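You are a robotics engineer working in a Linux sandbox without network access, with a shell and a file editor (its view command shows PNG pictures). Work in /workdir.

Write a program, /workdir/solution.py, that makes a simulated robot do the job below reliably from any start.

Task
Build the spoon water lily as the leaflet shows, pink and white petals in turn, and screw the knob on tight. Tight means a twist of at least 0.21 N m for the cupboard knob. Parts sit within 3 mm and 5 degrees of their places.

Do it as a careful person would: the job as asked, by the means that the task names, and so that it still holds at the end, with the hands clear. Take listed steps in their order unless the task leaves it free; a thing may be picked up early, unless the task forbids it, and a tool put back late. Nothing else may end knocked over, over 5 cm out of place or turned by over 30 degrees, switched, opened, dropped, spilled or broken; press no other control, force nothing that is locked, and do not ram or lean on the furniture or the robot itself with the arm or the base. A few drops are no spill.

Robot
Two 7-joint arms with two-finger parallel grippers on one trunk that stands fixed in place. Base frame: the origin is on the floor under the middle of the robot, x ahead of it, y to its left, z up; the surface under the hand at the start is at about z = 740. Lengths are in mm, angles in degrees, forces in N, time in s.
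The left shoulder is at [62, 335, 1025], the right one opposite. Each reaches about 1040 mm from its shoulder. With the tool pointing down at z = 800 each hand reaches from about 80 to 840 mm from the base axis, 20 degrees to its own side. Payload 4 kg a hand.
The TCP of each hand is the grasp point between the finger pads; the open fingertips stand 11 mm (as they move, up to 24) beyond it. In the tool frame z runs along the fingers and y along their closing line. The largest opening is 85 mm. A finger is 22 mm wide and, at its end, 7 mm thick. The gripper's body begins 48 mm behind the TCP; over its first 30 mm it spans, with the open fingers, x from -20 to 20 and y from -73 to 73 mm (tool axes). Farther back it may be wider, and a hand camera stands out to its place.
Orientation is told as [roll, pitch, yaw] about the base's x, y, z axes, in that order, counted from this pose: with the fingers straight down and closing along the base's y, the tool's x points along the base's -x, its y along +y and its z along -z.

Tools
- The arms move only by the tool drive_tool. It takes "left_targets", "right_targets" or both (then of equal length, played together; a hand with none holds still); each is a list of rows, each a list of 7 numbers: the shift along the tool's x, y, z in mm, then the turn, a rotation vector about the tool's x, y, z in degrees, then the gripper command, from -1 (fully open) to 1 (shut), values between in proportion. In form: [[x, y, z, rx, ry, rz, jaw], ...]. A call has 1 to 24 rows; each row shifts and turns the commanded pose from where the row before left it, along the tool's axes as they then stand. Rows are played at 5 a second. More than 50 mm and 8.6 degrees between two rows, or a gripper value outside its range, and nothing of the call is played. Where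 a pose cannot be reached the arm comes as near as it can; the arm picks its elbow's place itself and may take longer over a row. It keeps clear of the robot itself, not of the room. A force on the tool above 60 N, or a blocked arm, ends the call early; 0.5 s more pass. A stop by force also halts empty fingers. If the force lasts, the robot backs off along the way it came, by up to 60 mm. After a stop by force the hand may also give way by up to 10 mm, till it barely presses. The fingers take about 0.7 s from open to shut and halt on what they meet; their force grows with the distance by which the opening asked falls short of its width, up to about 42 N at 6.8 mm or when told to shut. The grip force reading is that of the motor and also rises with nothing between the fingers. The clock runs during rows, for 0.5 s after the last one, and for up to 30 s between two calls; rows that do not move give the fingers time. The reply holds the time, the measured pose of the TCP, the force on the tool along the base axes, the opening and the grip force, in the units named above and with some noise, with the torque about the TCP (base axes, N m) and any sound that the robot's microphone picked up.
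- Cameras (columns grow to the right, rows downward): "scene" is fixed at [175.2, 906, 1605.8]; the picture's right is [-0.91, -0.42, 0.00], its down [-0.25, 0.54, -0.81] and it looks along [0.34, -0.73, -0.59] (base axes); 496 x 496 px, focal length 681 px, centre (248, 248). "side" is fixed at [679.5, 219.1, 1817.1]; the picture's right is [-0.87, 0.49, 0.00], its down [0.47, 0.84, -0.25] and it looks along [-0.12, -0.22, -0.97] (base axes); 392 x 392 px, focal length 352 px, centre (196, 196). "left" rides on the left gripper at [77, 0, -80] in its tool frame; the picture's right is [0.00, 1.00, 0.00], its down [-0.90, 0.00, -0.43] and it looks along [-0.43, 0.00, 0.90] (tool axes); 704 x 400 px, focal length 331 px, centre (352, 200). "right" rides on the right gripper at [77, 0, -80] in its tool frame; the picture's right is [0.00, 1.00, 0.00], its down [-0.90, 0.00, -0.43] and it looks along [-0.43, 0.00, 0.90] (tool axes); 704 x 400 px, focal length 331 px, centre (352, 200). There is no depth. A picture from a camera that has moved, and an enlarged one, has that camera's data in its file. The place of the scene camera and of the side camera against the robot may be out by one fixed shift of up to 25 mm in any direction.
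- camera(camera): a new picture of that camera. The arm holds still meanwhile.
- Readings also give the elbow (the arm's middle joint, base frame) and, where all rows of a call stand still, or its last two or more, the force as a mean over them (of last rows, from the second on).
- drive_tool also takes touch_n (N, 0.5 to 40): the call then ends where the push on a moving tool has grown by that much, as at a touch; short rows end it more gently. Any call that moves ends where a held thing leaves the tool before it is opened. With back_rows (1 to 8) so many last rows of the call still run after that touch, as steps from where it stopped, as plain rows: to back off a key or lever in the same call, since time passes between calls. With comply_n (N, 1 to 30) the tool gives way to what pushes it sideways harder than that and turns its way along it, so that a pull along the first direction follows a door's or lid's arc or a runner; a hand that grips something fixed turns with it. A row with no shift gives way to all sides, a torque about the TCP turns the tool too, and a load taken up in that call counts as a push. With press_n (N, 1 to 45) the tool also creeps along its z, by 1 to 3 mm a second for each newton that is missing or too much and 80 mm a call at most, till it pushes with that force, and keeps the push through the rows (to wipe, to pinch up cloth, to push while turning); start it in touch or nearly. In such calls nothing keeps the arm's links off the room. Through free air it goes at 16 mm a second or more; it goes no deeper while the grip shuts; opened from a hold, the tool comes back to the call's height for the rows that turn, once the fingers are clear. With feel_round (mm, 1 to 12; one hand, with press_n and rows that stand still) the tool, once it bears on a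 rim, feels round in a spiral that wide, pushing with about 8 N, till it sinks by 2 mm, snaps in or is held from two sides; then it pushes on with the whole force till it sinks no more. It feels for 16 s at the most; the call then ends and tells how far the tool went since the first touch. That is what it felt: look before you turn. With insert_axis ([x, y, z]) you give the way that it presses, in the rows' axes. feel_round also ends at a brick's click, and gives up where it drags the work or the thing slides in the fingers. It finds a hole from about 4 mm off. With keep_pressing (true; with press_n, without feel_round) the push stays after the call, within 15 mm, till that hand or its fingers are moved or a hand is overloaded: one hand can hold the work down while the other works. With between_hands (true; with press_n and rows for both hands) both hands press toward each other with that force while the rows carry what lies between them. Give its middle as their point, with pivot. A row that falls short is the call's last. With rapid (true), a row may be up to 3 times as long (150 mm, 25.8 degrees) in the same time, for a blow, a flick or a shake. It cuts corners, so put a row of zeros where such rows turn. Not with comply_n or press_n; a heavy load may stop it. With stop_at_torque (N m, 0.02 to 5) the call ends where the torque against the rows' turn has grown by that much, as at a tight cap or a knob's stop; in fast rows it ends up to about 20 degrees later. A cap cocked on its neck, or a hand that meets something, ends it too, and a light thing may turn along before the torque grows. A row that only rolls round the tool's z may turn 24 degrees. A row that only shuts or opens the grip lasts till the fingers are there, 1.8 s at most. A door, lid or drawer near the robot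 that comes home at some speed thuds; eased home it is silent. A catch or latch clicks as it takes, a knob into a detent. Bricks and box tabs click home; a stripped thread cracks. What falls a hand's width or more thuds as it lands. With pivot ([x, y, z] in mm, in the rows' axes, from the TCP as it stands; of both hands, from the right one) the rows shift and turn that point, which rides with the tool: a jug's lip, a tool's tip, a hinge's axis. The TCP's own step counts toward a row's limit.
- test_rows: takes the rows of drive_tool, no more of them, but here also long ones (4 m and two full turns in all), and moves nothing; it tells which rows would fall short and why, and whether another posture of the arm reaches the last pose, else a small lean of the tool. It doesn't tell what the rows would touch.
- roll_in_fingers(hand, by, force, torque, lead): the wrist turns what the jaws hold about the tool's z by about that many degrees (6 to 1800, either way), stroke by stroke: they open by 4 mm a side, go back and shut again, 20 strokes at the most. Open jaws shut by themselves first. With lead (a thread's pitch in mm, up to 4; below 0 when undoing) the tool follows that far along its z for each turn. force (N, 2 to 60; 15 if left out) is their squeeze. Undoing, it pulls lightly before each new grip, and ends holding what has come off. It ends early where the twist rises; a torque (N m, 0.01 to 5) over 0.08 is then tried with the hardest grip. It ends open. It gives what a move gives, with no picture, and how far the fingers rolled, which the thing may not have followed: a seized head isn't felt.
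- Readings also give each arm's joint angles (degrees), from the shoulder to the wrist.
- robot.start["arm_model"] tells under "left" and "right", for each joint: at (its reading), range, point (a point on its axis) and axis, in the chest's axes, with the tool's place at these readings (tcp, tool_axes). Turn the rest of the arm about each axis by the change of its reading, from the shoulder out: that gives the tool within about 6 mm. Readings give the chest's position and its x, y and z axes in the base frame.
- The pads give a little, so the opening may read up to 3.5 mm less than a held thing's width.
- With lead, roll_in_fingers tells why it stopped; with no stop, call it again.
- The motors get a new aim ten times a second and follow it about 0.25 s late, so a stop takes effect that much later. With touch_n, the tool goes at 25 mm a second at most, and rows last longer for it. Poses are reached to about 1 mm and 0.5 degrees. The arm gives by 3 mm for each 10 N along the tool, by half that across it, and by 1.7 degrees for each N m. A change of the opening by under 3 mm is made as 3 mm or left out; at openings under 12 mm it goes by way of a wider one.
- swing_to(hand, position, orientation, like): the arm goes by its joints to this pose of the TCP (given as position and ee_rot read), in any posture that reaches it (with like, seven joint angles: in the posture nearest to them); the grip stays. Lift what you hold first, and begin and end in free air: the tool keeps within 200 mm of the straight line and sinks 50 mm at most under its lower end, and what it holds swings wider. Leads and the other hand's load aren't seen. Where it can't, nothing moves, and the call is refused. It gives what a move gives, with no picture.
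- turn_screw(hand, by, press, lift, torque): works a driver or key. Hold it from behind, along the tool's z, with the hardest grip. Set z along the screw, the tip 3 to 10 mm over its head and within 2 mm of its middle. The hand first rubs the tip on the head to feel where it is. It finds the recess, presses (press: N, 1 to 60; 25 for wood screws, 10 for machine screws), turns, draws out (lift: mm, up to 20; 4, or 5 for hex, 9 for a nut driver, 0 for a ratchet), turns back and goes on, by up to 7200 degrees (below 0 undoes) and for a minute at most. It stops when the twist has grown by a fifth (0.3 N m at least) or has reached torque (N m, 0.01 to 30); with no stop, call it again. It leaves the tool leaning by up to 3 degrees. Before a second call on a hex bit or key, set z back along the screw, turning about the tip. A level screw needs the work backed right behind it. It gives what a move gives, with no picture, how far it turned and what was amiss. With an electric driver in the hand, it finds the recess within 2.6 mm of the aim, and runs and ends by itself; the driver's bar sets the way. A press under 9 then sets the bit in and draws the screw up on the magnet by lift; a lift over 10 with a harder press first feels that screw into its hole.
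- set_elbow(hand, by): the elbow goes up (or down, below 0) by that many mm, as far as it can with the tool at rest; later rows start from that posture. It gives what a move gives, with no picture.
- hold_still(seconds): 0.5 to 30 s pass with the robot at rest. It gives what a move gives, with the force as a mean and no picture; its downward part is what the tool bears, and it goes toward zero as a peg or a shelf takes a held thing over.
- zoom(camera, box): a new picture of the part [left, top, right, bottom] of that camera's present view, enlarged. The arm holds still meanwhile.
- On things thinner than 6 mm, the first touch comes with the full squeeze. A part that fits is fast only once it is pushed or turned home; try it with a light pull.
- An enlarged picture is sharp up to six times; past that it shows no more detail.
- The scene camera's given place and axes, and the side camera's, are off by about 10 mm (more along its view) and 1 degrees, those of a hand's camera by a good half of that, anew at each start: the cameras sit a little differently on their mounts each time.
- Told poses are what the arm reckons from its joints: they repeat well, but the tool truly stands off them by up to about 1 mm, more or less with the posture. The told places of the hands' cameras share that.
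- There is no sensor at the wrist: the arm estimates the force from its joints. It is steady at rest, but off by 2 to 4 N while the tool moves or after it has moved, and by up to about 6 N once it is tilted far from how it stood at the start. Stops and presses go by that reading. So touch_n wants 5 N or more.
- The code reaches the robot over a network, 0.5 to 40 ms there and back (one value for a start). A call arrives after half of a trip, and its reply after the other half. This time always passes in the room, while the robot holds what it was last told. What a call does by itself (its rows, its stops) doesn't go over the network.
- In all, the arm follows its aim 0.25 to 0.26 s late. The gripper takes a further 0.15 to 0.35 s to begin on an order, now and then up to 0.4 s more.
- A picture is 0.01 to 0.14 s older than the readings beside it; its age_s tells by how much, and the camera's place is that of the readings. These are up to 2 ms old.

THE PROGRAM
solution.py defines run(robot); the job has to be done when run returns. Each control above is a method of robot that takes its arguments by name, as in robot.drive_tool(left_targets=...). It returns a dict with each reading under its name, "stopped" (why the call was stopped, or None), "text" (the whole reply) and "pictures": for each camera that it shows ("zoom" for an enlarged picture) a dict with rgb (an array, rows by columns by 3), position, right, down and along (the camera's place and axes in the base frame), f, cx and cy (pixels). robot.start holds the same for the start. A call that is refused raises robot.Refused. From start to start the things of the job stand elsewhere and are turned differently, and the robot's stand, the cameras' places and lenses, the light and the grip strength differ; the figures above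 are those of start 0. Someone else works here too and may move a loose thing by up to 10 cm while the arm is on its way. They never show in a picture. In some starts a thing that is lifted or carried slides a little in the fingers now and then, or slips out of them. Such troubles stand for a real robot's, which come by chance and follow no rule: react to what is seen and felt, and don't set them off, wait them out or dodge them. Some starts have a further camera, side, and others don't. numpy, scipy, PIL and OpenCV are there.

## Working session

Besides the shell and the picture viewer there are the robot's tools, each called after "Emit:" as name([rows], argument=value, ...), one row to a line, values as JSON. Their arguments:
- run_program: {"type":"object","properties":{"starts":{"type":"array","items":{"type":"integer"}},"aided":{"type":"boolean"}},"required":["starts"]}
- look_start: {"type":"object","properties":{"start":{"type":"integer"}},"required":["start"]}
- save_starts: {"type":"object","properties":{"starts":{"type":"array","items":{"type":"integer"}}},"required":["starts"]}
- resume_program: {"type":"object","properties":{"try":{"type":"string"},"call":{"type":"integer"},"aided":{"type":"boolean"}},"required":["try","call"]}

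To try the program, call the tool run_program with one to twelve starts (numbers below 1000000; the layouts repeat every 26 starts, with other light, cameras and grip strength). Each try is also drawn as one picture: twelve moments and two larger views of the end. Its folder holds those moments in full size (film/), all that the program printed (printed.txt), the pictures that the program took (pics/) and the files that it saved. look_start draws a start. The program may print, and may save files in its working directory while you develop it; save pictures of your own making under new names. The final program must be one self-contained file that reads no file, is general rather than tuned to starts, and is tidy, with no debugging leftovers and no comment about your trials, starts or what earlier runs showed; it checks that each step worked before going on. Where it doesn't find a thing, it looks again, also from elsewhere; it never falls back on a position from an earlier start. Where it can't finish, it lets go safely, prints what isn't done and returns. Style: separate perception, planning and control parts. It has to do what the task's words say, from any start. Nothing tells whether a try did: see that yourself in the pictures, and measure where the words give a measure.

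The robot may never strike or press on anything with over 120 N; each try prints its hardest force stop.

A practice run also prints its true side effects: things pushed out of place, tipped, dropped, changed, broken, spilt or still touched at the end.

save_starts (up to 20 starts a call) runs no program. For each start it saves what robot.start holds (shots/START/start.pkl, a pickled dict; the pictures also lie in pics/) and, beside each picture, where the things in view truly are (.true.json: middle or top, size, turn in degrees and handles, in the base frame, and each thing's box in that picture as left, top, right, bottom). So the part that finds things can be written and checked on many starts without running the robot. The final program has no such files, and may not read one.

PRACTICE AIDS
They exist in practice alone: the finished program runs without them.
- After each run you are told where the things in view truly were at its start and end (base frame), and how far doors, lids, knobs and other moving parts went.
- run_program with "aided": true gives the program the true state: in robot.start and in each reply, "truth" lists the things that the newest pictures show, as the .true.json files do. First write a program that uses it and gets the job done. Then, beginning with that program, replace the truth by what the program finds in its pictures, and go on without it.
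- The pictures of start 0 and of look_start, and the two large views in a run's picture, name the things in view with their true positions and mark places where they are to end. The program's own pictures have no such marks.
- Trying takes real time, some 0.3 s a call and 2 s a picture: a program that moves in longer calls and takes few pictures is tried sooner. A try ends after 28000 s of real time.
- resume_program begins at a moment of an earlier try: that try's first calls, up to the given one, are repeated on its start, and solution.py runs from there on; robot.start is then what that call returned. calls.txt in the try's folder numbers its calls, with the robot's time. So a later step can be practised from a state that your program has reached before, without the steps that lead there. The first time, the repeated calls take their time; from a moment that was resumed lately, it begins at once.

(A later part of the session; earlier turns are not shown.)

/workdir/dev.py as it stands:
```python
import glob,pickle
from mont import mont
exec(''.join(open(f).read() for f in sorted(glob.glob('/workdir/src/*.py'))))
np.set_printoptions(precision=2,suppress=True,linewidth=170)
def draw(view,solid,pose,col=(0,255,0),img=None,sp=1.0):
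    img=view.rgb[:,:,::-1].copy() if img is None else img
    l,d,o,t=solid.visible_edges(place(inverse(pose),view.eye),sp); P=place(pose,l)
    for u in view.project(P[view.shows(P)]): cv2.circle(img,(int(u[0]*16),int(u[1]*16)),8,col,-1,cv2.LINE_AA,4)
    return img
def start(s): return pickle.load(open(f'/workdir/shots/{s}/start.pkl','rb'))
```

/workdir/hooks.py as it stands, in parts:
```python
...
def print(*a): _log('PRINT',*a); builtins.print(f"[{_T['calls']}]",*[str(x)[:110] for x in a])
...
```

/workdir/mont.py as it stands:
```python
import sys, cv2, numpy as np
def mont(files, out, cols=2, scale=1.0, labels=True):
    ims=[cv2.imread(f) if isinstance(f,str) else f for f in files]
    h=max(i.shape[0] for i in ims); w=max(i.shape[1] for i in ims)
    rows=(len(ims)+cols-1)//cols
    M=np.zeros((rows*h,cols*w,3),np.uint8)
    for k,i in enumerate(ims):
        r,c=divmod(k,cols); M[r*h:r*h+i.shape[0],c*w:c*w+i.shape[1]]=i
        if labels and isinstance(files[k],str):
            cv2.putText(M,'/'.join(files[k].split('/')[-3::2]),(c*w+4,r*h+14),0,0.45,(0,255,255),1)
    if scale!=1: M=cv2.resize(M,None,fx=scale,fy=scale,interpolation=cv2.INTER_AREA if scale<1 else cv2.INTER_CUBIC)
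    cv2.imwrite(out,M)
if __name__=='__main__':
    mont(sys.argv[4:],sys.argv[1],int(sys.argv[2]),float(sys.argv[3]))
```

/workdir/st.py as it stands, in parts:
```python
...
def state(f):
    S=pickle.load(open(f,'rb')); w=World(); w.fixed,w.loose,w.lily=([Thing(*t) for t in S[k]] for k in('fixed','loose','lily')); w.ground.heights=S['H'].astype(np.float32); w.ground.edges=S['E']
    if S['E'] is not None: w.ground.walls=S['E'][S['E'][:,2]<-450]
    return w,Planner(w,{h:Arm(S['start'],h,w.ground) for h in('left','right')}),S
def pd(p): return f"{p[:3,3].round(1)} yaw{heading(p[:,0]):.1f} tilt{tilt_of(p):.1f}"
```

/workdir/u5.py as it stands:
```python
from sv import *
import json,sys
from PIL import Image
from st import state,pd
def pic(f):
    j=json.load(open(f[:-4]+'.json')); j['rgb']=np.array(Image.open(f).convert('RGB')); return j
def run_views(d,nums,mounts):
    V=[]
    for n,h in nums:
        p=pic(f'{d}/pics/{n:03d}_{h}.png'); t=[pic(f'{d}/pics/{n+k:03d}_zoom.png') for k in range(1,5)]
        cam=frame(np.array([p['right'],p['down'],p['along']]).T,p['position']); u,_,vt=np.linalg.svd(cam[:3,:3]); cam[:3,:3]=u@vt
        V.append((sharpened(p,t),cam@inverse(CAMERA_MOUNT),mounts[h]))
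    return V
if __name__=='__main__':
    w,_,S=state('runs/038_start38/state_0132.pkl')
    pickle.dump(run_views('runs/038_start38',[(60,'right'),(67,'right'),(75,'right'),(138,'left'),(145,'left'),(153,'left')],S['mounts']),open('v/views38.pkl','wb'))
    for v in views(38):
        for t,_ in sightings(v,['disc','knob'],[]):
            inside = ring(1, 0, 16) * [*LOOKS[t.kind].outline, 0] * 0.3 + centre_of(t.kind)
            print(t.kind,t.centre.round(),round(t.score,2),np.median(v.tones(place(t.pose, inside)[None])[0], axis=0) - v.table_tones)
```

```bash
cd /workdir && cat src/h_skills.py
```

```text
# ======================================================================================
# Control: getting about and looking round
# ======================================================================================

class Mover:
    """Moves one hand at a time over the table; the other one waits at its side."""

    # for each hand: y of the camera, and y of the middle of its picture
    STATIONS = {"right": ((-390, -465), (-220, -240), (-40, -40)), "left": ((470, 520), (280, 295), (100, 100))}
    # height, yaw, and the angles aside and up at which a thing shows
    ORBIT = ((245, 90, 0, 0), (245, 80, 28, 12), (420, 0, 0, 15), (245, 0, 28, 12), (245, 0, -28, 12),
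             (245, -75, 0, 15))

    def __init__(self, robot):
        readings, self.world = dict(robot.start), World()
        self.hands = {name: Hand(robot, name, readings, self.world.ground) for name in PARKED}
        self.hand = self.hands["left"]
        self.world.ground.glance([hand.view_from(hand.lens) for hand in self.hands.values()])
        self.planner = Planner(self.world, {name: hand.arm for name, hand in self.hands.items()})

    def router(self):
        body = hand_points(round(self.hand.opening), True)
        if self.world.held:
            body = np.vstack([body, self.world.held.points])
        return Router(self.hand.arm, body, self.planner.heights(), bool(self.world.held))

    def rise(self):
        """Lifts the hand to cruising height."""
        top = self.router().overhead([self.hand.pose])
        self.hand.move(top[0] if top else raised(self.hand.pose, 60))

    def travel(self, *path):
        """Brings the hand to cruising height over the beginning of a path."""
        self.rise()
        router = self.router()
        top = router.overhead(path)
        postures = top and router.swings(self.hand.posture, top[1])
        expect(postures, "the arm finds no way there", NoWay)
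        for posture in postures[:-1]:
            self.hand.swing(posture)
        self.hand.swing(postures[-1], top[0])

    def lower(self, tool):
        self.hand.move(tool, pace=10, touch_n=14)

    def go_to_best(self, tools, costs=0.0):
        """Goes to the best of some poses in the free air; returns whether it reaches any."""
        for tool in itertools.islice(self.router().ranked(tools, self.hand.posture, costs), 4):
            with contextlib.suppress(NoWay):
                self.travel(tool)
                return True
        return False

    def park(self):
        side = PARKED[self.hand.name]
        if np.linalg.norm((side - self.hand.pose[:3, 3])[:2]) > 10 or self.hand.pose[2, 3] < side[2] - 10:
            options = list(itertools.product((0, 50, 100), (90 * self.hand.side, 180)))
            tools = [shift(side + higher * Z) @ turn(Z, yaw) @ TOOL_DOWN for higher, yaw in options]
            expect(self.go_to_best(tools, np.array(options)[:, 0] / 100), "the hand can't be parked")

    def use(self, name):
        if name != self.hand.name:
            self.park()
            self.hand = self.hands[name]

    def station_view(self, y, middle):
        camera = camera_pose([520, y, TABLE + 410], [600, middle, TABLE], self.hand.side * Y)
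        self.travel(camera @ inverse(CAMERA_MOUNT))
        return self.hand.look_sharply()

    def calibrate(self):
        """Measures where the camera sits on the hand, by looking at one thing with the wrist turned many ways."""
        def awkwardness(thing):
            return (np.linalg.norm(thing.centre[:2] - [540, 200 * self.hand.side]) / 800 - thing.score
                    + sum(same_place(thing, other) for other in tried) + (tilt_of(thing.pose) > 90))

        tried = []
        for station in self.STATIONS[self.hand.name][1:] * 2:
            view = self.station_view(*station)
            found = [thing for thing, _ in sightings(view, ["pink spoon", "teaspoon", "large hub", "small hub"], [])]
            if found:
                tried.append(min(found, key=awkwardness))
                if self.calibrate_on(tried[-1]):
                    return
        raise Setback(f"the {self.hand.name} camera could not be calibrated")

    def calibrate_on(self, thing):
        hand, marks, miss = self.hand, [], np.inf
        for height, yaw, aside, up in self.ORBIT:
            if self.go_to_best([looking_down(thing.centre, height, hand.side * yaw - 90, hand.side * aside, up)]):
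                view = hand.look(thing.points, 25)
                guesses = [shift(offset) @ thing.pose for offset in corners((-10, 0, 10), (-10, 0, 10), [0])]
                fit = best_fit(thing.solid, guesses, [view], [8, 8, 8, 2, 2, 4], (3, 1.5, 0.8, 0.4, 0.3))
                if fit.score > FOUND:
                    seen = inverse(view.camera) @ fit.pose
                    marks.append((view.tool, place(seen, centre_of(thing.kind))))
                    hand.mount, miss = fit_mount(marks)
                    thing.pose = view.tool @ hand.mount @ seen
        if len(marks) < len(self.ORBIT) - 1 or miss > 0.7:
            hand.mount = CAMERA_MOUNT
        return hand.mount is not CAMERA_MOUNT

    def survey(self):
        views = []
        for name, stations in self.STATIONS.items():
            self.use(name)
            self.rise()
            self.hand.grip(WIDEST)
            if self.hand.mount is CAMERA_MOUNT:
                self.calibrate()
            views += [self.station_view(*station) for station in stations]
        self.world.survey(views)

    def view_over(self, point, height=290.0, side=None):
        """A sharp view of a point from about straight above, or from a side; None if there is none."""
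        self.rise()
        if not self.world.held:
            self.hand.grip(WIDEST)
        inward = unit((self.hand.arm.shoulder - point) * [1, 1, 0])
        top = point + height * Z + (0 if side is None else place(turn(Z, side), 0.45 * height * X))
        options = list(itertools.product((0, 60, 120, 200), range(0, 360, 45)))
        tools = [camera_pose(top + back * inward, point, turn(Z, yaw)[:3, 0]) @ turn(X, -10) @ inverse(CAMERA_MOUNT)
                 for back, yaw in options]
        return self.hand.look_sharply() if self.go_to_best(tools, np.array(options)[:, 0] / 200) else None

    def look_over(self, point, height=290.0, sides=(90, -90)):
        """Brings what is known of a place up to date, with the hand on its side of the table."""
        if not self.world.held and point[1] * self.hand.side < -150:
            self.use("left" if point[1] > 0 else "right")
        views = [self.view_over(point, height, side) for side in sides]
        if any(views):
            self.world.review([view for view in views if view])

    def load(self):
        """The held thing as something that may stand before the lens."""
        held = self.world.held
        return [(held.solid, self.hand.pose @ held.pose)] if held else []

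    def find_lily(self):
        for side in (None, 180, 90, -90):
            view = self.view_over(self.world.crown.centre, 330, side)
            if view and self.world.follow_lily([view], self.load()):
                return
        raise Setback("the lily is nowhere to be seen")


# ======================================================================================
# Control: taking parts, building them in and putting them down
# ======================================================================================

class Handler(Mover):
    HOVER, NEAR = 35.0, 13.0
    TIGHT = 0.21                # N m

    def __init__(self, robot):
        super().__init__(robot)
        self.grasp = None
        self.firm = False       # whether the present hold is good for building the thing in
        self.gripped = None     # how the held thing sat in the fingers when it last slid or was taken
        self.aim = None         # the tool's pose for the grasp or the seat at hand
        self.lost_at = None     # where a thing was last known to be
        self.twist = 0.0        # what the knob has been tightened with

    def obstacles(self, *without):
        """All that may hide something from the camera at present."""
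        return as_obstacles(self.world.others(*without)) + ([] if self.world.held in without else self.load())

    def lose(self, thing, why):
        self.lost_at = thing.centre
        self.world.forget(thing)
        raise Setback(f"the {thing.kind} {why}")

    def reach_for(self, pick):
        """Brings the fingertips to just before a thing."""
        self.use(pick.hand)
        hand, world, thing, grasp = self.hand, self.world, pick.thing, pick.grasp
        planned, self.aim = self.planner.pick_cost(hand.name, thing, grasp), thing.pose @ grasp.tool
        self.rise()
        hand.grip(grasp.opening)
        self.travel(raised(grasp.backed(self.aim), self.HOVER), grasp.backed(self.aim))
        self.lost_at = thing.centre
        world.review([hand.look()])
        expect(thing in world.things, f"the {thing.kind} is no longer where it was")
        if thing in world.lily:
            self.lower(raised(thing.pose @ grasp.tool, self.HOVER))
            self.measure_base(world.crown, [hand.look(world.crown.points, 10)], 3.0)
        else:
            self.close_in(thing, grasp)
        expect(self.planner.pick_cost(hand.name, thing, grasp) < max(planned + 1, Planner.DETOUR),
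               f"there is less room round the {thing.kind} than it seemed")
        hand.settle(grasp.backed(thing.pose @ grasp.tool, 8), fingertip(grasp.width) * Z)

    def seize(self, pick):
        self.reach_for(pick)
        hand, thing, grasp = self.hand, pick.thing, pick.grasp
        hand.line(thing.pose @ grasp.tool, pace=2, still=1, touch_n=7)
        arrived = np.linalg.norm((hand.pose - thing.pose @ grasp.tool)[:3, 3]) < 2.5
        if arrived:
            hand.grip(0)
        if not arrived or not max(grasp.width - 6, 1.5) < hand.opening < grasp.width + 2.5:
            hand.grip(grasp.opening)
            hand.move(grasp.backed(hand.pose, self.NEAR))
            self.lose(thing, "is not between the fingers as it should be" if arrived else "is barred to the fingers")
        self.world.forget(thing)

    def take(self, pick):
        self.seize(pick)
        self.grasp, self.firm, self.gripped = pick.grasp, pick.grasp.firm, inverse(self.hand.pose) @ pick.thing.pose
        self.world.held, self.lost_at = Thing(pick.thing.kind, self.gripped), None
        self.hand.move(self.grasp.backed(self.hand.pose), pace=10)
        self.hand.move(raised(self.hand.pose, self.HOVER), pace=15)
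        self.aim = None
        self.check_hold()

    def drag(self, pick):
        """Moves the lily or a rack just over the table."""
        self.seize(pick)
        hand, world, start = self.hand, self.world, self.hand.pose
        if not hand.line(raised(start, 4), pace=2):
            hand.line(shift(pick.pull) @ raised(start, 4), pace=3, still=1, touch_n=15)
        pull = (hand.pose - start)[:3, 3] * [1, 1, 0]
        hand.line(shift(pull) @ start, pace=2, still=2)
        hand.grip(pick.grasp.opening)
        world.moved[pick.thing.kind] += pull
        if pick.thing in world.lily:
            world.move_lily(pick.thing, shift(pull) @ pick.thing.pose)
        else:
            world.loose.append(Thing(pick.thing.kind, shift(pull) @ pick.thing.pose))
        hand.move(raised(hand.pose, 2 * self.HOVER), pace=10)
        self.aim = self.lost_at = None
        if pick.thing in world.lily:
            self.find_lily()
        self.look_over(pick.thing.centre, 330.0)

    def line_up(self, pick):
        """Turns the small hub on the rod, so that its slots stand over the petals as the leaflet shows."""
        self.seize(pick)
        hand, hub = self.hand, pick.thing
        turned = hub.pose @ turn(Z, misalignment(self.world))
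        hand.line(turned @ inverse(hub.pose) @ hand.pose, still=2)
        self.world.move_lily(hub, turned)
        hand.grip(pick.grasp.opening)
        hand.move(raised(hand.pose, self.HOVER), pace=10)
        self.aim = self.lost_at = None
        self.measure_base(hub, [hand.look(hub.points, 10)], 3.0)

    def push(self, pick):
        """Pushes a spoon over the table with the shut fingers."""
        self.reach_for(pick)
        hand, thing = self.hand, pick.thing
        hand.move(thing.pose @ pick.grasp.tool, pace=2, still=1, touch_n=7)
        self.world.forget(thing)
        hand.line(shift(pick.pull) @ thing.pose @ pick.grasp.tool, pace=4, touch_n=9)
        hand.line(shift(-5 * unit(pick.pull)) @ hand.pose, pace=5, touch_n=9)
        self.planner.failures[hand.name].append(self.aim)
        self.aim, self.lost_at = None, thing.centre + pick.pull
        hand.move(raised(hand.pose, self.HOVER), pace=10)

    def close_in(self, thing, grasp):
        """Comes down to just before a thing, measuring it on the way."""
        self.lower(raised(grasp.backed(thing.pose @ grasp.tool, self.NEAR), self.HOVER - self.NEAR))
        views = [self.hand.look(thing.points, 10)]
        seen = refit_lying(thing, views[0], views, (2, 1, 0.5, 0.3), self.world.others(thing))
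        if seen.score < FOUND:
            self.lose(thing, "is no longer where it was")
        if not grasp.width:
            otherwise = np.linalg.norm(seen.centre - thing.centre) > 6
            pose = shift((seen.centre - thing.centre) * [1, 1, 0]) @ thing.pose
        elif "spoon" in thing.kind:
            otherwise, pose = gap_between(thing, seen.pose) > 8, seen.pose
        else:
            otherwise = angle_between(seen.pose[:3, 2], thing.pose[:3, 2]) > 12
            pose = shift(seen.centre - thing.centre) @ thing.pose
        thing.pose = seen.pose if otherwise else pose
        expect(not otherwise, f"the {thing.kind} lies otherwise than it seemed")
        near = grasp.backed(thing.pose @ grasp.tool, self.NEAR)
        expect(self.planner.reaches(self.hand.name, near), f"the arm has no room to take the {thing.kind} so")
        self.lower(near)
        if grasp.width:
            views, others = views + [self.hand.look(thing.points)], self.obstacles(thing)
            if fit_solid(thing.solid, pose, views[1:], lying_slack(thing, 1), (1, 0.5), others).score < 0.35:
                self.lose(thing, "is no longer where it was")
            thing.pose = fit_solid(thing.solid, pose, views, lying_slack(thing, 1.5), (1.5, 0.7, 0.4, 0.3), others).pose
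            thing.pose = grounded(thing, views[-1])

    def check_hold(self):
        """Measures how the held thing sits in the fingers. If it has slid and little of it shows,
        the hold is no longer trusted."""
        hand, held = self.hand, self.world.held
        views, others = [hand.look(place(hand.pose, held.points), 8)], self.obstacles(held)
        expect(self.is_holding(), f"the {held.kind} has slipped out")
        slack, blurs = [1, 1, 1, 3, 3, 3] if "spoon" in held.kind else [2, 2, 2, 3, 4, 3], (2, 1, 0.5, 0.3)
        fit = fit_solid(held.solid, hand.pose @ self.gripped, views, slack, blurs, others)
        if fit.score < 0.6:
            tips = shift(0, 0, fingertip(self.grasp.width) - 3)
            guesses = [hand.pose @ shift(x, 0, z) @ tips @ turn(Y, angle) @ inverse(tips) @ self.gripped
                       for x, z, angle in itertools.product((-5, 0, 5), (-5, 0, 5), range(-24, 25, 12))]
            other = best_fit(held.solid, guesses, views, [2, 2, 2, 3, 4, 3], blurs, others)
            fit = other if other.score > fit.score + 0.15 and other.count > 0.75 * fit.count else fit
        held.pose = inverse(hand.pose) @ fit.pose
        slid = gap_between(held, self.gripped)
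        if fit.score < 0.45 or (slid > 5 and fit.count < 60):
            self.firm = False
        elif slid > 2.5 and fit.count >= 60:
            self.gripped = held.pose

    def is_holding(self):
        return self.hand.opening > max(self.grasp.width - 7, 1.0)

    def tool_for(self, seat, height=0.0):
        return raised(seat.pose, height) @ inverse(self.world.held.pose)

    def height_over(self, seat):
        return (self.hand.pose @ self.world.held.pose - seat.pose)[2, 3]

    def choose_seat(self, seats):
        return self.planner.best_seat(self.hand.name, self.world.held, self.grasp.width, seats)

    def let_go(self, rise):
        """Opens the fingers and backs away; returns the thing at the place where it was left."""
        hand, thing = self.hand, Thing(self.world.held.kind, self.hand.pose @ self.world.held.pose)
        hand.grip(max(self.grasp.width + 6, 14))
        self.world.held, self.lost_at = None, thing.centre
        hand.move(self.grasp.backed(hand.pose, self.NEAR), pace=5)
        hand.move(raised(hand.pose, rise - self.NEAR), pace=15)
        return thing

    def put_down(self, wanted):
        """Lays the held thing on a free spot, so that it can be taken anew for a wanted seat."""
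        kind = self.world.held.kind
        choices = (seats + [Seat(raised(seat.pose, 7), seat.rise, cost=seat.cost + 4) for seat in seats]
                   for seats in self.planner.resting_seats(kind, wanted))
        seat = next(filter(None, map(self.choose_seat, choices)), None)
        expect(seat, f"there is no place to put the {kind} down")
        self.travel(self.tool_for(seat, seat.rise), self.tool_for(seat))
        self.lower(self.tool_for(seat, seat.rise))
        self.check_hold()
        if not self.hand.line(self.tool_for(seat, 10), pace=5, touch_n=10):
            self.hand.line(self.tool_for(seat, 0.3), pace=2, still=1, touch_n=6)
        self.let_go(self.HOVER)

    def peek(self, seat):
        """Looks past the held thing at the place where it is to go in."""
        hand, held, base = self.hand, self.world.held, seat.base
        top = self.router().overhead([self.tool_for(seat, seat.rise), self.tool_for(seat)])
        expect(top, "the arm finds no way to the lily")
        mouth = place(seat.pose, ring(5, seat.entry, 8))
        body = place(base.pose, base.solid.pieces[0].points[::3]) + 3 * Z
        hubs = as_obstacles(self.world.built("large hub", "small hub"))
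        offsets = np.vstack([np.zeros(3), *(ring(radius, 0, 8) for radius in (30, 55, 80))])
        tools, shown = [shift(offset) @ top[0] for offset in offsets], []
        for tool in tools:
            view, load = hand.view_from(hand.lens, tool), [(held.solid, tool @ held.pose)]
            shown.append(view.shows(body, load, 3).mean() + view.shows(mouth, load + hubs, -0.5).mean())
        costs = np.linalg.norm(offsets, axis=1) / 150 - 2 * np.array(shown)
        expect(self.go_to_best(tools, costs), "the arm finds no way to the lily")
        self.measure_base(base, [hand.look(base.points, 10)], 3.0)

    def measure_base(self, base, views, doubt):
        """Measures the lily by one of its parts, which may be off by some mm and, if a hub, turned."""
        slack = doubt * np.array([1, 1, 0.3, 0.05, 0.05, 1.5])
        turns = doubt * np.array([0, -3, 3, -6, 6] if "hub" in base.kind and doubt > 1 else [0])
        fit = best_fit(base.solid, [base.pose @ turn(Z, angle) for angle in turns], views, slack, (doubt, 1, 0.5, 0.3),
                       self.obstacles(base), doubt=lambda pose: angle_between(pose[:3, 0], base.pose[:3, 0]) / 400)
        if fit.score < 0.45:
            self.find_lily()
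            raise Setback(f"the {base.kind} is not where it was")
        self.world.move_lily(base, fit.pose)

    def seat_now(self, slots):
        """The best seat for the held part, rather in one of these slots."""
        seats = seats_for(self.world.held.kind, self.world)
        for seat in seats:
            seat.cost = 0.0 if seat.slot in slots else 3.0
        return self.choose_seat(seats)

    def build_in(self, wanted):
        """Puts the held part into the lily; returns whether it can be brought there as it is held."""
        slots = [seat.slot for seat in wanted]
        seat = self.seat_now(slots)
        if seat:
            self.peek(seat)
            self.check_hold()
            seat = self.seat_now([seat.slot])
        if not seat or not self.firm or (self.world.held.kind == "knob" and not self.holds_squarely()):
            return False
        self.aim = self.tool_for(seat)
        self.approach(seat)
        seat = self.insert(seat)
        if self.world.held.kind == "knob":
            self.screw_on()
        else:
            thing = self.let_go(self.HOVER)
            expect(self.confirm(thing.kind, [seat], [self.hand.look(thing.points)]),
                   f"the {thing.kind} does not sit in its place")
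        self.aim = self.lost_at = None
        return True

    def holds_squarely(self):
        """Whether the held part's axis is that of the tool."""
        pose = self.world.held.pose
        return abs(pose[0, 3]) < 1.5 and abs(pose[0, 2]) < np.sin(np.radians(4))

    def approach(self, seat):
        hover = self.tool_for(seat, seat.rise)
        top = self.router().overhead([hover, self.tool_for(seat)])
        expect(top, "the arm finds no way to the lily")
        if np.linalg.norm(rotation_vector(inverse(self.hand.pose) @ top[0])) < 15:
            self.hand.move(top[0], pace=20)
        else:
            self.travel(hover, self.tool_for(seat))
        self.lower(hover)

    def insert(self, seat):
        """Brings the held part down into its seat; returns that seat as last measured."""
        hand, held, base = self.hand, self.world.held, seat.base
        for attempt in range(3):
            self.check_hold()
            expect(self.firm, f"the {held.kind} has slid in the fingers")
            if seat.slot is not None:
                self.measure_base(base, [hand.look(base.points)], 1.0)
                seat = slot_seat(base, seat.slot)
            hand.move(self.tool_for(seat, seat.entry + 3), pace=10, touch_n=10)
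            hand.settle(self.tool_for(seat, seat.entry + 3), held.pose[:3, 3])
            hand.line(self.tool_for(seat, -4), pace=3, touch_n=7)
            expect(self.is_holding(), f"the {held.kind} has slipped out")
            entered = self.height_over(seat) < seat.entry - 4      # drawn out now, it could take its base along
            if (attempt or entered) and self.height_over(seat) > 1.5:
                hand.play([[0] * 6] * 5, press_n=8, feel_round=3, insert_axis=hand.downward)
            if self.height_over(seat) < max(seat.entry - 4, 1.5):
                return seat
            hand.move(raised(hand.pose, seat.rise - self.height_over(seat)), pace=8)
        self.firm = False
        raise Setback(f"the {held.kind} does not go in")

    def confirm(self, kind, seats, views):
        """Checks that a part sits in one of these seats, if need be from other sides as well."""
        enough = 0.68 if "spoon" in kind else FOUND
        for side in (None, 90, -90, 180):
            if views:
                fits = [fit_solid(SHAPES[kind], seat.pose, views[-2:], [1.5, 1.5, 1.5, 2, 3, 3], (2, 1, 0.5, 0.3),
                                  self.obstacles()) for seat in seats]
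                fit, seat = max(zip(fits, seats), key=lambda pair: pair[0].score)
                off = inverse(seat.pose) @ fit.pose
                level = tilt_of(off) < (6 if "spoon" in kind else 12)
                if fit.score > enough and np.linalg.norm(off[:3, 3]) < 3 and level and kind != "knob":
                    pose = fit.pose if "spoon" in kind else seat.pose @ turn(Z, heading(off[:, 0]))
                    self.world.lily.append(Thing(kind, pose))
                    return True
            if side != 180:
                views = views + list(filter(None, [self.view_over(Thing(kind, seats[0].pose).centre, 220, side)]))
        if views and fit.score > enough:
            self.world.loose.append(Thing(kind, fit.pose))
        return False

    def screw_on(self):
        """Turns the knob down its thread and tightens it. The hand is set square anew after every two turns."""
        hand, square, turns, twists = self.hand, self.hand.pose, 0.0, [0.0]
        while max(twists) < self.TIGHT + 0.03 and len(twists) < 5 and turns < 24:
            angle, stopped = hand.roll(by=720, force=15, torque=0.3, lead=KNOB_LEAD)
            turns += angle / 360
            self.square_up(raised(square, -min(turns * KNOB_LEAD, KNOB_TRAVEL)))
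            if stopped or turns * KNOB_LEAD > KNOB_TRAVEL + 3:
                twists.append(self.tighten())
        self.twist = max(twists)
        self.world.lily.append(self.let_go(self.HOVER))

    def square_up(self, square):
        """Brings the open hand back onto the axis of a pose, with room for the wrist to turn on."""
        self.hand.grip(self.grasp.opening)
        for share in (0.0, 0.5, 1.0):
            turned = self.hand.pose @ turn(Z, share * (-35 - self.hand.wrist_roll))
            self.hand.move(square @ turn(Z, heading((inverse(square) @ turned)[:, 0])), touch_n=12)

    def tighten(self):
        """Turns the knob on with the hardest grip, by one of its lobes at the most; returns the greatest twist,
        taken as a mean over some steps and set against that of the same steps in the free air."""
        twists, means = self.hand.twists(2.0), []
        free = np.mean(list(itertools.islice(twists, 10)))
        self.hand.grip(0)
        expect(self.is_holding(), "the knob has come off")
        borne = list(itertools.islice(twists, 7))
        while len(borne) < 24 and max(means, default=0) < self.TIGHT + 0.07:
            borne.append(next(twists))
            means.append(np.mean(borne[-8:]) - free)
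        self.hand.grip(self.grasp.opening)
        return max(means)
```

```bash
cd /workdir && cat hooks.py && sed -n 1,5p runs/058_start156/calls.txt | cut -c1-200; awk '$1>=770 && $1<=880' runs/058_start156/calls.txt | cut -c1-170 | head -120; ls runs/058_start156 | tail -30
```

```text
import pickle,time,os,traceback,builtins,zlib,base64
_S=pickle.loads(zlib.decompress(base64.b64decode(_RESUME))) if _RESUME else None
np.set_printoptions(precision=2,suppress=True,linewidth=200)
_STOP=10**9
_LOG=open('log.txt','w'); _T={'calls':_S['calls'] if _S else 0,'job':None,'n':0,'fit':None}
def _log(*a):
    j=_T['job']; builtins.print(f"[{_T['calls']} {j.hand.readings['time_s'] if j else 0:.0f}s]",*a,file=_LOG,flush=True)
def print(*a): _log('PRINT',*a); builtins.print(f"[{_T['calls']}]",*[str(x)[:110] for x in a])
def _pd(p): return f"{p[:3,3].round(1)} yaw{heading(p[:,0]):.1f} tilt{tilt_of(p):.1f}"
class _Robot:
    def __init__(s,r):
        s._r=r; s.start=dict(r.start); s.Refused=r.Refused
        if _S: s.start.update(arm_model=_S['start']['arm_model'],pictures={n:{**p,'rgb':np.zeros((400,704,3),np.uint8)} for n,p in _S['start']['pictures'].items()}); s.start={**_S['start'],**s.start}; s.start.update(r.hold_still(seconds=0.5) if 'left_position' not in r.start else {}) 
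        _T['start']={**{k:v for k,v in s.start.items() if k not in('pictures','truth')},'pictures':{n:{a:b for a,b in p.items() if a!='rgb'} for n,p in s.start['pictures'].items() if n in('left','right')}}
    def __getattr__(s,n):
        def f(**k):
            try: r=getattr(s._r,n)(**k)
            except s.Refused as e:
                h=_T['job'].hand; _log('   REFUSED',n,e,'from',h.posture,h.pose[:3,3],{a:np.array(b) for a,b in k.items() if a in('like','position','orientation')},'other',[(o.posture,o.pose[:3,3]) for o in _T['job'].hands.values() if o is not h]); raise
            _T['calls']+=1
            hp=r.get('hardest press of base, trunk or arm so far',_T.get('hp'))
            if hp!=_T.get('hp'):
                _T['hp']=hp; print('PRESS',hp,n); _log('   PRESS',hp,n,{a:np.array(b) for a,b in k.items() if a in('like','position','orientation')},'before',_T.get('last'),'now',[(r.get(h+'_joint angles'),r.get(h+'_position'),r.get(h+'_elbow')) for h in('left','right')])
            _T['last']=[(r.get(h+'_joint angles'),r.get(h+'_position')) for h in('left','right')]
            if _T['calls']>_STOP: raise SystemExit
            if r.get('stopped') or 'sound' in str(list(r)) or n=='roll_in_fingers' or 'feel_round' in k:
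                h=_T['job'].hand.name; _log('   call',n,{a:b for a,b in k.items() if a in('touch_n','press_n','feel_round','stop_at_torque')},'stopped:',str(r.get('stopped')).replace('the force on the tool changed by as much as was asked','touch').split('; the commanded')[0],{a:b for a,b in r.items() if not a.startswith(('left','right','chest')) and not a.startswith(('stopped','hardest')) and a not in('text','pictures','time_s','truth')},r.get(h+'_position'),r.get(h+'_force'),r.get(h+'_width'),r.get(h+'_ft_torque'))
            return r
        return f
def _draw(view,solid,pose,tag):
    img=view.rgb[:,:,::-1].copy(); l,d,o,t=solid.visible_edges(place(inverse(pose),view.eye),1.5); P=place(pose,l)
    for u in view.project(P[view.shows(P)]): cv2.circle(img,(int(u[0]*16),int(u[1]*16)),10,(0,255,0),-1,cv2.LINE_AA,4)
    os.makedirs('fit',exist_ok=True); cv2.imwrite(f"fit_{_T['calls']:04d}_{tag}.jpg",img,[1,80])
_fs,_bf=fit_solid,best_fit
def fit_solid(solid,pose,views,*a,**k):
    f=_fs(solid,pose,views,*a,**k); _T['fit']=(solid,views[-1],f); return f
def best_fit(solid,poses,views,*a,**k):
    f=_bf(solid,poses,views,*a,**k); _T['fit']=(solid,views[-1],f); return f
def _wrap(cls,name,before=None,after=None,pic=False):
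    old=getattr(cls,name)
    def f(s,*a,**k):
        b=before(s,*a,**k) if before else None; t=time.process_time()
        try: r=old(s,*a,**k)
        except Setback:
            if pic and _T['fit']: so,v,ft=_T['fit']; _draw(v,so,ft.pose,name+'_FAIL'); _log('  ',name,'FAIL score %.2f n%d'%(ft.score,ft.count),_pd(ft.pose))
            raise
        sc=''
        if pic: so,v,ft=_T['fit']; sc='score %.2f n%d'%(ft.score,ft.count); _draw(v,so,ft.pose,name)
        if after: _log('  ',name,after(s,b,r,*a,**k),sc,'cpu%.0f'%(time.process_time()-t) if time.process_time()-t>3 else '')
        return r
    setattr(cls,name,f)
def _dd(a,b): d=inverse(a)@b; return f"d={d[:3,3]} r={rotation_vector(d).round(1)}"
def _gd(g,T): u=-g.tool[:3,2]; return 'pitch%.0f roll%.0f w%.0f lean%.0f'%(np.degrees(np.arctan2(u[0],u[2])),np.degrees(np.arcsin(u[1])),g.width,angle_between(T[:3,2],-Z))
def _state(j):
    w=j.world; pickle.dump({'fixed':[(t.kind,t.pose,t.score) for t in w.fixed],'loose':[(t.kind,t.pose,t.score) for t in w.loose],'lily':[(t.kind,t.pose,t.score) for t in w.lily],'H':w.ground.heights.astype(np.int16),'E':w.ground.edges,'mounts':{n:h.mount for n,h in j.hands.items()},'hand':j.hand.name,'start':_T['start']},open(f"state_{_T['calls']:04d}.pkl",'wb'))
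_wrap(Job,'reach_for',lambda s,p:(_log('TAKE',p.hand,p.thing.kind,_pd(p.thing.pose),_gd(p.grasp,p.thing.pose@p.grasp.tool),'direct' if p.direct else 'DRAG' if p.pull is not None else 'RELAY' if p.seats else 'CLEAR','slot',p.seats[0].slot if p.seats else None,'cost %.1f'%p.cost),_state(s)))
_wrap(Job,'take',None,lambda s,b,r,p:f'width {s.hand.opening}')
_wrap(Job,'drag',None,lambda s,b,r,p:f'pull {p.pull} moved {dict(s.world.moved)}')
_wrap(Job,'lose',lambda s,t,why:_log('   LOSE',t.kind,_pd(t.pose),'opening',s.hand.opening))
_wrap(Job,'let_go',lambda s,r:s.hand.pose@s.world.held.pose,lambda s,b,r,*a:_pd(b))
_wrap(Job,'recover',lambda s:(_state(s),_log('   at',s.hand.name,s.hand.posture.round(),s.hand.pose[:3,3].round(),'open',s.hand.opening)))
_rv=World.review
def _review(w,views):
    old=list(w.loose); P={t:t.pose for t in old}; _rv(w,views)
    ch=[f'-{t.kind} {_pd(t.pose)}' for t in old if t not in w.loose]+[f'+{t.kind} {_pd(t.pose)} s{t.score:.2f}' for t in w.loose if t not in old]+[f'~{t.kind} {_dd(P[t],t.pose)}' for t in w.loose if t in old and t.pose is not P[t]]
    if ch and len(views)<6: _log('   review','; '.join(ch))
World.review=_review
_wrap(Job,'close_in',lambda s,t,g:t.pose,lambda s,b,r,t,g:_dd(b,t.pose),True)
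_wrap(Job,'check_hold',lambda s:(s.world.held.pose,s.firm),lambda s,b,r:_dd(b[0],s.world.held.pose)+(' UNFIRM' if b[1] and not s.firm else ''),True)
_wrap(Job,'measure_base',lambda s,t,*a:t.pose,lambda s,b,r,t,*a:_dd(b,t.pose),True)
_wrap(Job,'insert',None,lambda s,b,r,seat:'slot %s lean %.0f '%(r.slot,angle_between(s.hand.pose[:3,2],-Z))+_dd(r.pose,s.hand.pose@s.world.held.pose)+f' F={s.hand.reading("force")}')
def _cf(s,b,r,kind,seats,views):
    if r: t=s.world.lily[-1]; return _dd(min(seats,key=lambda q:np.linalg.norm(q.pose-t.pose)).pose,_T['fit'][2].pose if len(seats)==1 else t.pose)
    return 'FAIL '+kind+' '+_pd(_T['fit'][2].pose)
_wrap(Job,'confirm',None,_cf,True)
_wrap(Job,'line_up',lambda s,p:misalignment(s.world),lambda s,b,r,p:'LINE %.1f -> %.1f'%(b,misalignment(s.world)),True)
_wrap(Job,'push',None,lambda s,b,r,p:f'pull {p.pull}')
_wrap(Job,'calibrate_on',None,lambda s,b,r,t:f'{t.kind} {_pd(t.pose)} {r} {_dd(CAMERA_MOUNT,s.hand.mount)} miss {_T.get("miss")}')
_fm=fit_mount
def fit_mount(m): r=_fm(m); _T['miss']=(len(m),round(r[1],2)); return r
_wrap(Job,'survey',None,lambda s,b,r:f'missing {s.world.missing()}')
_wrap(Job,'look_over',None,lambda s,b,r,p,*a:f'{p.round()} {s.world.missing()}')
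_wrap(Job,'tighten',lambda s:s.hand.pose,lambda s,b,r:f'{r:.3f} {_dd(b,s.hand.pose)}')
_wrap(Job,'find_lily',lambda s:s.world.crown.pose,lambda s,b,r:_dd(b,s.world.crown.pose),True)
_init=Job.__init__
def _i(s,r):
    _init(s,r); _T['job']=s
    if _S:
        w=s.world; w.fixed,w.loose,w.lily=([Thing(*t) for t in _S[k]] for k in('fixed','loose','lily')); w.ground.heights=_S['H'].astype(np.float32); w.ground.edges=_S['E']; w.ground.walls=_S['E'][_S['E'][:,2]<-450]
        for n,h in s.hands.items(): h.mount=_S['mounts'][n]
        s.hand=s.hands[_S['hand']]
Job.__init__=_i
_run=run
def run(robot):
    try: _run(_Robot(robot))
    except Exception: _log(traceback.format_exc()); raise
    finally: _state(_T['job']); _log('END cpu %.0f'%time.process_time())
1 2.0 s swing_to
2 4.0 s swing_to
3 11.6 s swing_to
4 19.3 s swing_to
5 20.3 s hold_still
770 1113.7 s zoom
771 1113.7 s zoom
772 1122.2 s swing_to
773 1124.1 s swing_to
774 1125.2 s hold_still
775 1125.2 s camera
776 1125.2 s zoom
777 1125.3 s zoom
778 1125.3 s zoom
779 1125.4 s zoom
780 1128.6 s swing_to
781 1129.6 s hold_still
782 1129.6 s camera
783 1129.7 s zoom
784 1129.7 s zoom
785 1129.8 s zoom
786 1129.8 s zoom
787 1145.8 s drive_tool
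788 1148.4 s swing_to
789 1150.9 s swing_to
790 1153.3 s swing_to
791 1154.3 s hold_still
792 1154.4 s camera
793 1159.0 s drive_tool
794 1160.0 s hold_still
795 1160.0 s zoom
796 1162.0 s drive_tool
797 1163.0 s hold_still
798 1163.0 s zoom
799 1164.7 s hold_still
800 1169.2 s drive_tool
801 1170.3 s drive_tool
802 1175.7 s swing_to
803 1180.9 s swing_to
804 1181.9 s hold_still
805 1181.9 s camera
806 1185.7 s drive_tool
807 1186.8 s hold_still
808 1186.8 s zoom
809 1189.5 s drive_tool
810 1190.5 s hold_still
811 1190.6 s zoom
812 1191.8 s drive_tool
813 1193.0 s drive_tool
814 1194.1 s drive_tool
815 1195.3 s drive_tool
816 1200.6 s drive_tool
817 1202.4 s drive_tool
818 1203.5 s drive_tool
819 1205.3 s drive_tool
820 1206.4 s drive_tool
821 1207.5 s hold_still
822 1207.5 s zoom
823 1209.6 s drive_tool
824 1212.1 s swing_to
825 1214.2 s swing_to
826 1217.3 s drive_tool
827 1218.3 s hold_still
828 1218.4 s zoom
829 1220.2 s drive_tool
830 1221.9 s drive_tool
831 1223.0 s drive_tool
832 1226.2 s drive_tool
833 1227.3 s drive_tool
834 1228.5 s drive_tool
835 1230.2 s drive_tool
836 1231.0 s drive_tool
837 1233.2 s swing_to
838 1235.0 s swing_to
839 1236.1 s hold_still
840 1236.1 s camera
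841 1236.2 s zoom
842 1236.2 s zoom
843 1236.3 s zoom
844 1236.3 s zoom
845 1242.7 s swing_to
846 1243.8 s hold_still
847 1243.8 s camera
848 1243.8 s zoom
849 1243.9 s zoom
850 1243.9 s zoom
851 1244.0 s zoom
852 1252.4 s swing_to
853 1255.0 s swing_to
854 1256.4 s drive_tool
855 1258.4 s swing_to
856 1260.3 s swing_to
857 1261.4 s hold_still
858 1261.4 s camera
859 1265.6 s drive_tool
860 1266.7 s hold_still
861 1266.7 s zoom
862 1268.6 s drive_tool
863 1269.6 s hold_still
864 1269.7 s zoom
865 1271.0 s drive_tool
866 1272.1 s drive_tool
867 1273.2 s drive_tool
868 1274.4 s drive_tool
869 1275.5 s drive_tool
870 1277.3 s drive_tool
871 1278.4 s drive_tool
872 1279.6 s drive_tool
873 1280.6 s hold_still
874 1280.7 s zoom
875 1281.8 s drive_tool
876 1284.7 s swing_to
877 1285.7 s hold_still
878 1285.8 s zoom
879 1287.0 s hold_still
880 1287.1 s zoom
fit_1314_measure_base.jpg
fit_1316_check_hold.jpg
fit_1320_check_hold.jpg
fit_1328_confirm.jpg
fit_1340_close_in.jpg
fit_1346_check_hold.jpg
fit_1351_measure_base.jpg
fit_1353_check_hold.jpg
fit_1358_check_hold.jpg
fit_1368_check_hold.jpg
log.txt
pics
printed.txt
solution.py
state_0786.pkl
state_0798.pkl
state_0799.pkl
state_0851.pkl
state_0897.pkl
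state_0936.pkl
state_0976.pkl
state_1023.pkl
state_1067.pkl
state_1110.pkl
state_1159.pkl
state_1199.pkl
state_1250.pkl
state_1288.pkl
state_1328.pkl
state_1418.pkl
```

```bash
cd /workdir && cat vw.py st.py && ls runs/058_start156/pics | head -80 | tr '\n' ' '; ls runs | grep 156
```

```text
from u5 import *
import re,os,functools
@functools.cache
def picmap(d):
    calls=[int(l.split()[0]) for l in open(d+'/calls.txt') if l.split()[-1] in('zoom','camera')]
    files=sorted([f for f in glob.glob(d+'/pics/*.png') if not os.path.basename(f).startswith('000_')],key=lambda f:int(os.path.basename(f).split('_')[0]))
    assert len(calls)==len(files),(len(calls),len(files))
    return dict(zip(calls,files))
def view_of(d,call,mount,opening):
    p=pic(picmap(d)[call]); cam=frame(np.array([p['right'],p['down'],p['along']]).T,p['position']); u,_,vt=np.linalg.svd(cam[:3,:3]); cam[:3,:3]=u@vt
    return View(p,cam@inverse(CAMERA_MOUNT),mount,fingers_solid(round(opening)))
def takes(d):
    out=[]
    for l in open(d+'/log.txt'):
        m=re.match(r'\[(\d+) \d+s\] TAKE (\w+) ([a-z ]+) \[(.*?)\].* pitch([-\d]+) roll([-\d]+) w(\d+) ',l)
        if m: out.append(dict(call=int(m[1]),hand=m[2],kind=m[3],pitch=int(m[5]),roll=int(m[6]),w=int(m[7]),lines=[],head=l.strip()))
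        elif out: out[-1]['lines'].append((int(l[1:].split()[0]),l.split('] ',1)[1].strip()))
    return out
if __name__=='__main__':
    S=collections.defaultdict(list)
    for d in sorted(glob.glob('runs/05[13]_*')):
        for t in takes(d):
            for c,l in t['lines']:
                if l.startswith('check_hold'):
                    sc=float(re.search(r'score ([\d.]+)',l)[1]); S[t['kind']].append(sc)
                    if ('UNFIRM' in l or sc<0.6) and not(d.endswith('155') and c>1200): print(d[-3:],c,t['kind'],t['pitch'],t['roll'],t['w'],l[10:])
    for k,v in S.items(): print(k,len(v),np.percentile(v,[0,2,10,50,90]))
from dev import *
def state(f):
    S=pickle.load(open(f,'rb')); w=World(); w.fixed,w.loose,w.lily=([Thing(*t) for t in S[k]] for k in('fixed','loose','lily')); w.ground.heights=S['H'].astype(np.float32); w.ground.edges=S['E']
    if S['E'] is not None: w.ground.walls=S['E'][S['E'][:,2]<-450]
    return w,Planner(w,{h:Arm(S['start'],h,w.ground) for h in('left','right')}),S
def pd(p): return f"{p[:3,3].round(1)} yaw{heading(p[:,0]):.1f} tilt{tilt_of(p):.1f}"
1001_right.json 1001_right.png 1004_zoom.json 1004_zoom.png 1007_zoom.json 1007_zoom.png 1013_zoom.json 1013_zoom.png 1017_zoom.json 1017_zoom.png 1019_zoom.json 1019_zoom.png 1023_zoom.json 1023_zoom.png 1025_zoom.json 1025_zoom.png 1034_zoom.json 1034_zoom.png 1042_right.json 1042_right.png 1045_zoom.json 1045_zoom.png 1048_zoom.json 1048_zoom.png 1058_zoom.json 1058_zoom.png 1062_zoom.json 1062_zoom.png 1064_zoom.json 1064_zoom.png 1068_zoom.json 1068_zoom.png 1070_zoom.json 1070_zoom.png 1082_zoom.json 1082_zoom.png 1088_right.json 1088_right.png 1091_zoom.json 1091_zoom.png 1094_zoom.json 1094_zoom.png 1102_zoom.json 1102_zoom.png 1107_zoom.json 1107_zoom.png 1109_zoom.json 1109_zoom.png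 1113_zoom.json 1113_zoom.png 1115_zoom.json 1115_zoom.png 1127_zoom.json 1127_zoom.png 1132_right.json 1132_right.png 1135_zoom.json 1135_zoom.png 1138_zoom.json 1138_zoom.png 1148_zoom.json 1148_zoom.png 1152_zoom.json 1152_zoom.png 1154_zoom.json 1154_zoom.png 1158_zoom.json 1158_zoom.png 1160_zoom.json 1160_zoom.png 1170_zoom.json 1170_zoom.png 1177_right.json 1177_right.png 1180_zoom.json 1180_zoom.png 1183_zoom.json 1183_zoom.png 1189_zoom.json 1189_zoom.png 053_start156
057_start156
058_start156
```

```bash
cd /workdir && cat > b1.py <<'E'
from st import *
import glob,json,os
for f in ['runs/058_start156/state_0786.pkl','runs/058_start156/state_0851.pkl','runs/058_start156/state_0897.pkl']:
    w,p,S=state(f); print(f,[(t.kind,pd(t.pose)) for t in w.lily[:3]], len(w.lily))
fs=sorted(glob.glob('runs/058_start156/pics/*.png'),key=lambda f:int(os.path.basename(f).split('_')[0]))
print([os.path.basename(f) for f in fs[:60]])
E
python b1.py; grep -n 'measure_base\|TAKE\|PRINT\|drag\|push' runs/053_start156/log.txt | awk -F'[][ ]' '$2>560 && $2<800' | cut -c1-170
```

```text
runs/058_start156/state_0786.pkl [('stand', '[ 654.8 -134.1  741.6] yaw-1.4 tilt0.1'), ('tin', '[ 654.8 -134.1  763.6] yaw-0.6 tilt0.0'), ('large hub', '[ 654.8 -134.1  765.6] yaw-149.6 tilt0.1')] 10
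runs/058_start156/state_0851.pkl [('stand', '[ 654.8 -134.1  741.6] yaw-1.4 tilt0.1'), ('tin', '[ 654.8 -134.1  763.6] yaw-0.6 tilt0.0'), ('large hub', '[ 654.8 -134.1  765.6] yaw-149.6 tilt0.1')] 10
runs/058_start156/state_0897.pkl [('stand', '[ 659.5 -132.2  741.3] yaw-1.4 tilt0.1'), ('tin', '[ 659.5 -132.2  763.3] yaw-0.6 tilt0.0'), ('large hub', '[ 659.5 -132.2  765.3] yaw-159.6 tilt0.2')] 11
['809_zoom.png', '813_left.png', '814_zoom.png', '815_zoom.png', '816_zoom.png', '817_zoom.png', '821_left.png', '822_zoom.png', '823_zoom.png', '824_zoom.png', '825_zoom.png', '829_left.png', '830_zoom.png', '831_zoom.png', '832_zoom.png', '833_zoom.png', '836_left.png', '837_zoom.png', '838_zoom.png', '839_zoom.png', '840_zoom.png', '846_left.png', '849_zoom.png', '853_zoom.png', '860_left.png', '863_zoom.png', '866_zoom.png', '877_zoom.png', '883_zoom.png', '896_left.png', '897_zoom.png', '898_zoom.png', '899_zoom.png', '900_zoom.png', '903_left.png', '904_zoom.png', '905_zoom.png', '906_zoom.png', '907_zoom.png', '914_right.png', '917_zoom.png', '920_zoom.png', '930_zoom.png', '934_zoom.png', '936_zoom.png', '941_zoom.png', '943_zoom.png', '954_zoom.png', '960_right.png', '963_zoom.png', '966_zoom.png', '972_zoom.png', '978_zoom.png', '980_zoom.png', '985_zoom.png', '994_zoom.png', '1001_right.png', '1004_zoom.png', '1007_zoom.png', '1013_zoom.png']
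115:[573 871s]    measure_base d=[-0.88  0.25  0.49] r=[-0.  -0.   0.4] score 0.82 n292 
118:[581 879s]    measure_base d=[-0.02  0.76 -0.08] r=[-0.  -0.   0.2] score 0.79 n63 
123:[592 892s] TAKE left pink spoon [773.9 218.9 740.9] yaw110.4 tilt22.5 pitch-20 roll-0 w10 lean3 RELAY slot 2 cost 1.7
131:[642 954s] TAKE right pink spoon [ 408.5 -120.1  740.8] yaw45.0 tilt23.4 pitch5 roll-0 w10 lean28 direct slot 2 cost 0.7
134:[659 984s] PRINT Trying again: a move was stopped: stopped in row 3 (right hand): the held thing left the tool; the commanded pose is now the measured one.
138:[676 996s] TAKE right pink spoon [ 401.5 -129.3  740.2] yaw44.8 tilt23.4 pitch5 roll-0 w10 lean28 direct slot 2 cost 1.4
142:[698 1030s]    measure_base d=[ 0.53  0.04 -0.08] r=[-0. -0. -0.] score 0.76 n194 
145:[706 1039s]    measure_base d=[-0.43  0.01  0.02] r=[-0. -0.  0.] score 0.71 n36 
149:[718 1053s] TAKE left white spoon [862.1 134.5 740.8] yaw162.9 tilt23.1 pitch10 roll-15 w10 lean36 RELAY slot 5 cost 2.3
152:[736 1088s] PRINT Trying again: a move was stopped: stopped in row 3 (left hand): the held thing left the tool; the commanded pose is now the measured one.
157:[755 1102s] PRINT Trying again: the white spoon can't be taken as it seems to lie.
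162:[772 1120s] PRINT Trying again: the white spoon can't be taken as it seems to lie.
167:[789 1139s] PRINT Trying again: the white spoon can't be taken as it seems to lie.
```

```bash
cd /workdir && python mont.py v/m.png 3 0.75 runs/058_start156/pics/{896_left,903_left,914_right,877_zoom,883_zoom,936_zoom}.png; ls runs/058_start156/film runs/053_start156/film; cat runs/058_start156/printed.txt | tail -30 | cut -c1-200
```

```text
runs/053_start156/film:
00_0s.png
01_50s.png
02_89s.png
03_139s.png
04_236s.png
05_335s.png
06_421s.png
07_584s.png
08_802s.png
09_989s.png
10_1155s.png
11_1336s.png

runs/058_start156/film:
00_1102s.png
01_1162s.png
02_1226s.png
03_1360s.png
04_1432s.png
05_1509s.png
06_1590s.png
07_1674s.png
08_1766s.png
09_2007s.png
10_2128s.png
11_2185s.png
[798] Trying again: there is less room round the white spoon than it seemed.
[1416] The lily is built, and its knob is tightened with about 0.35 N m.
```

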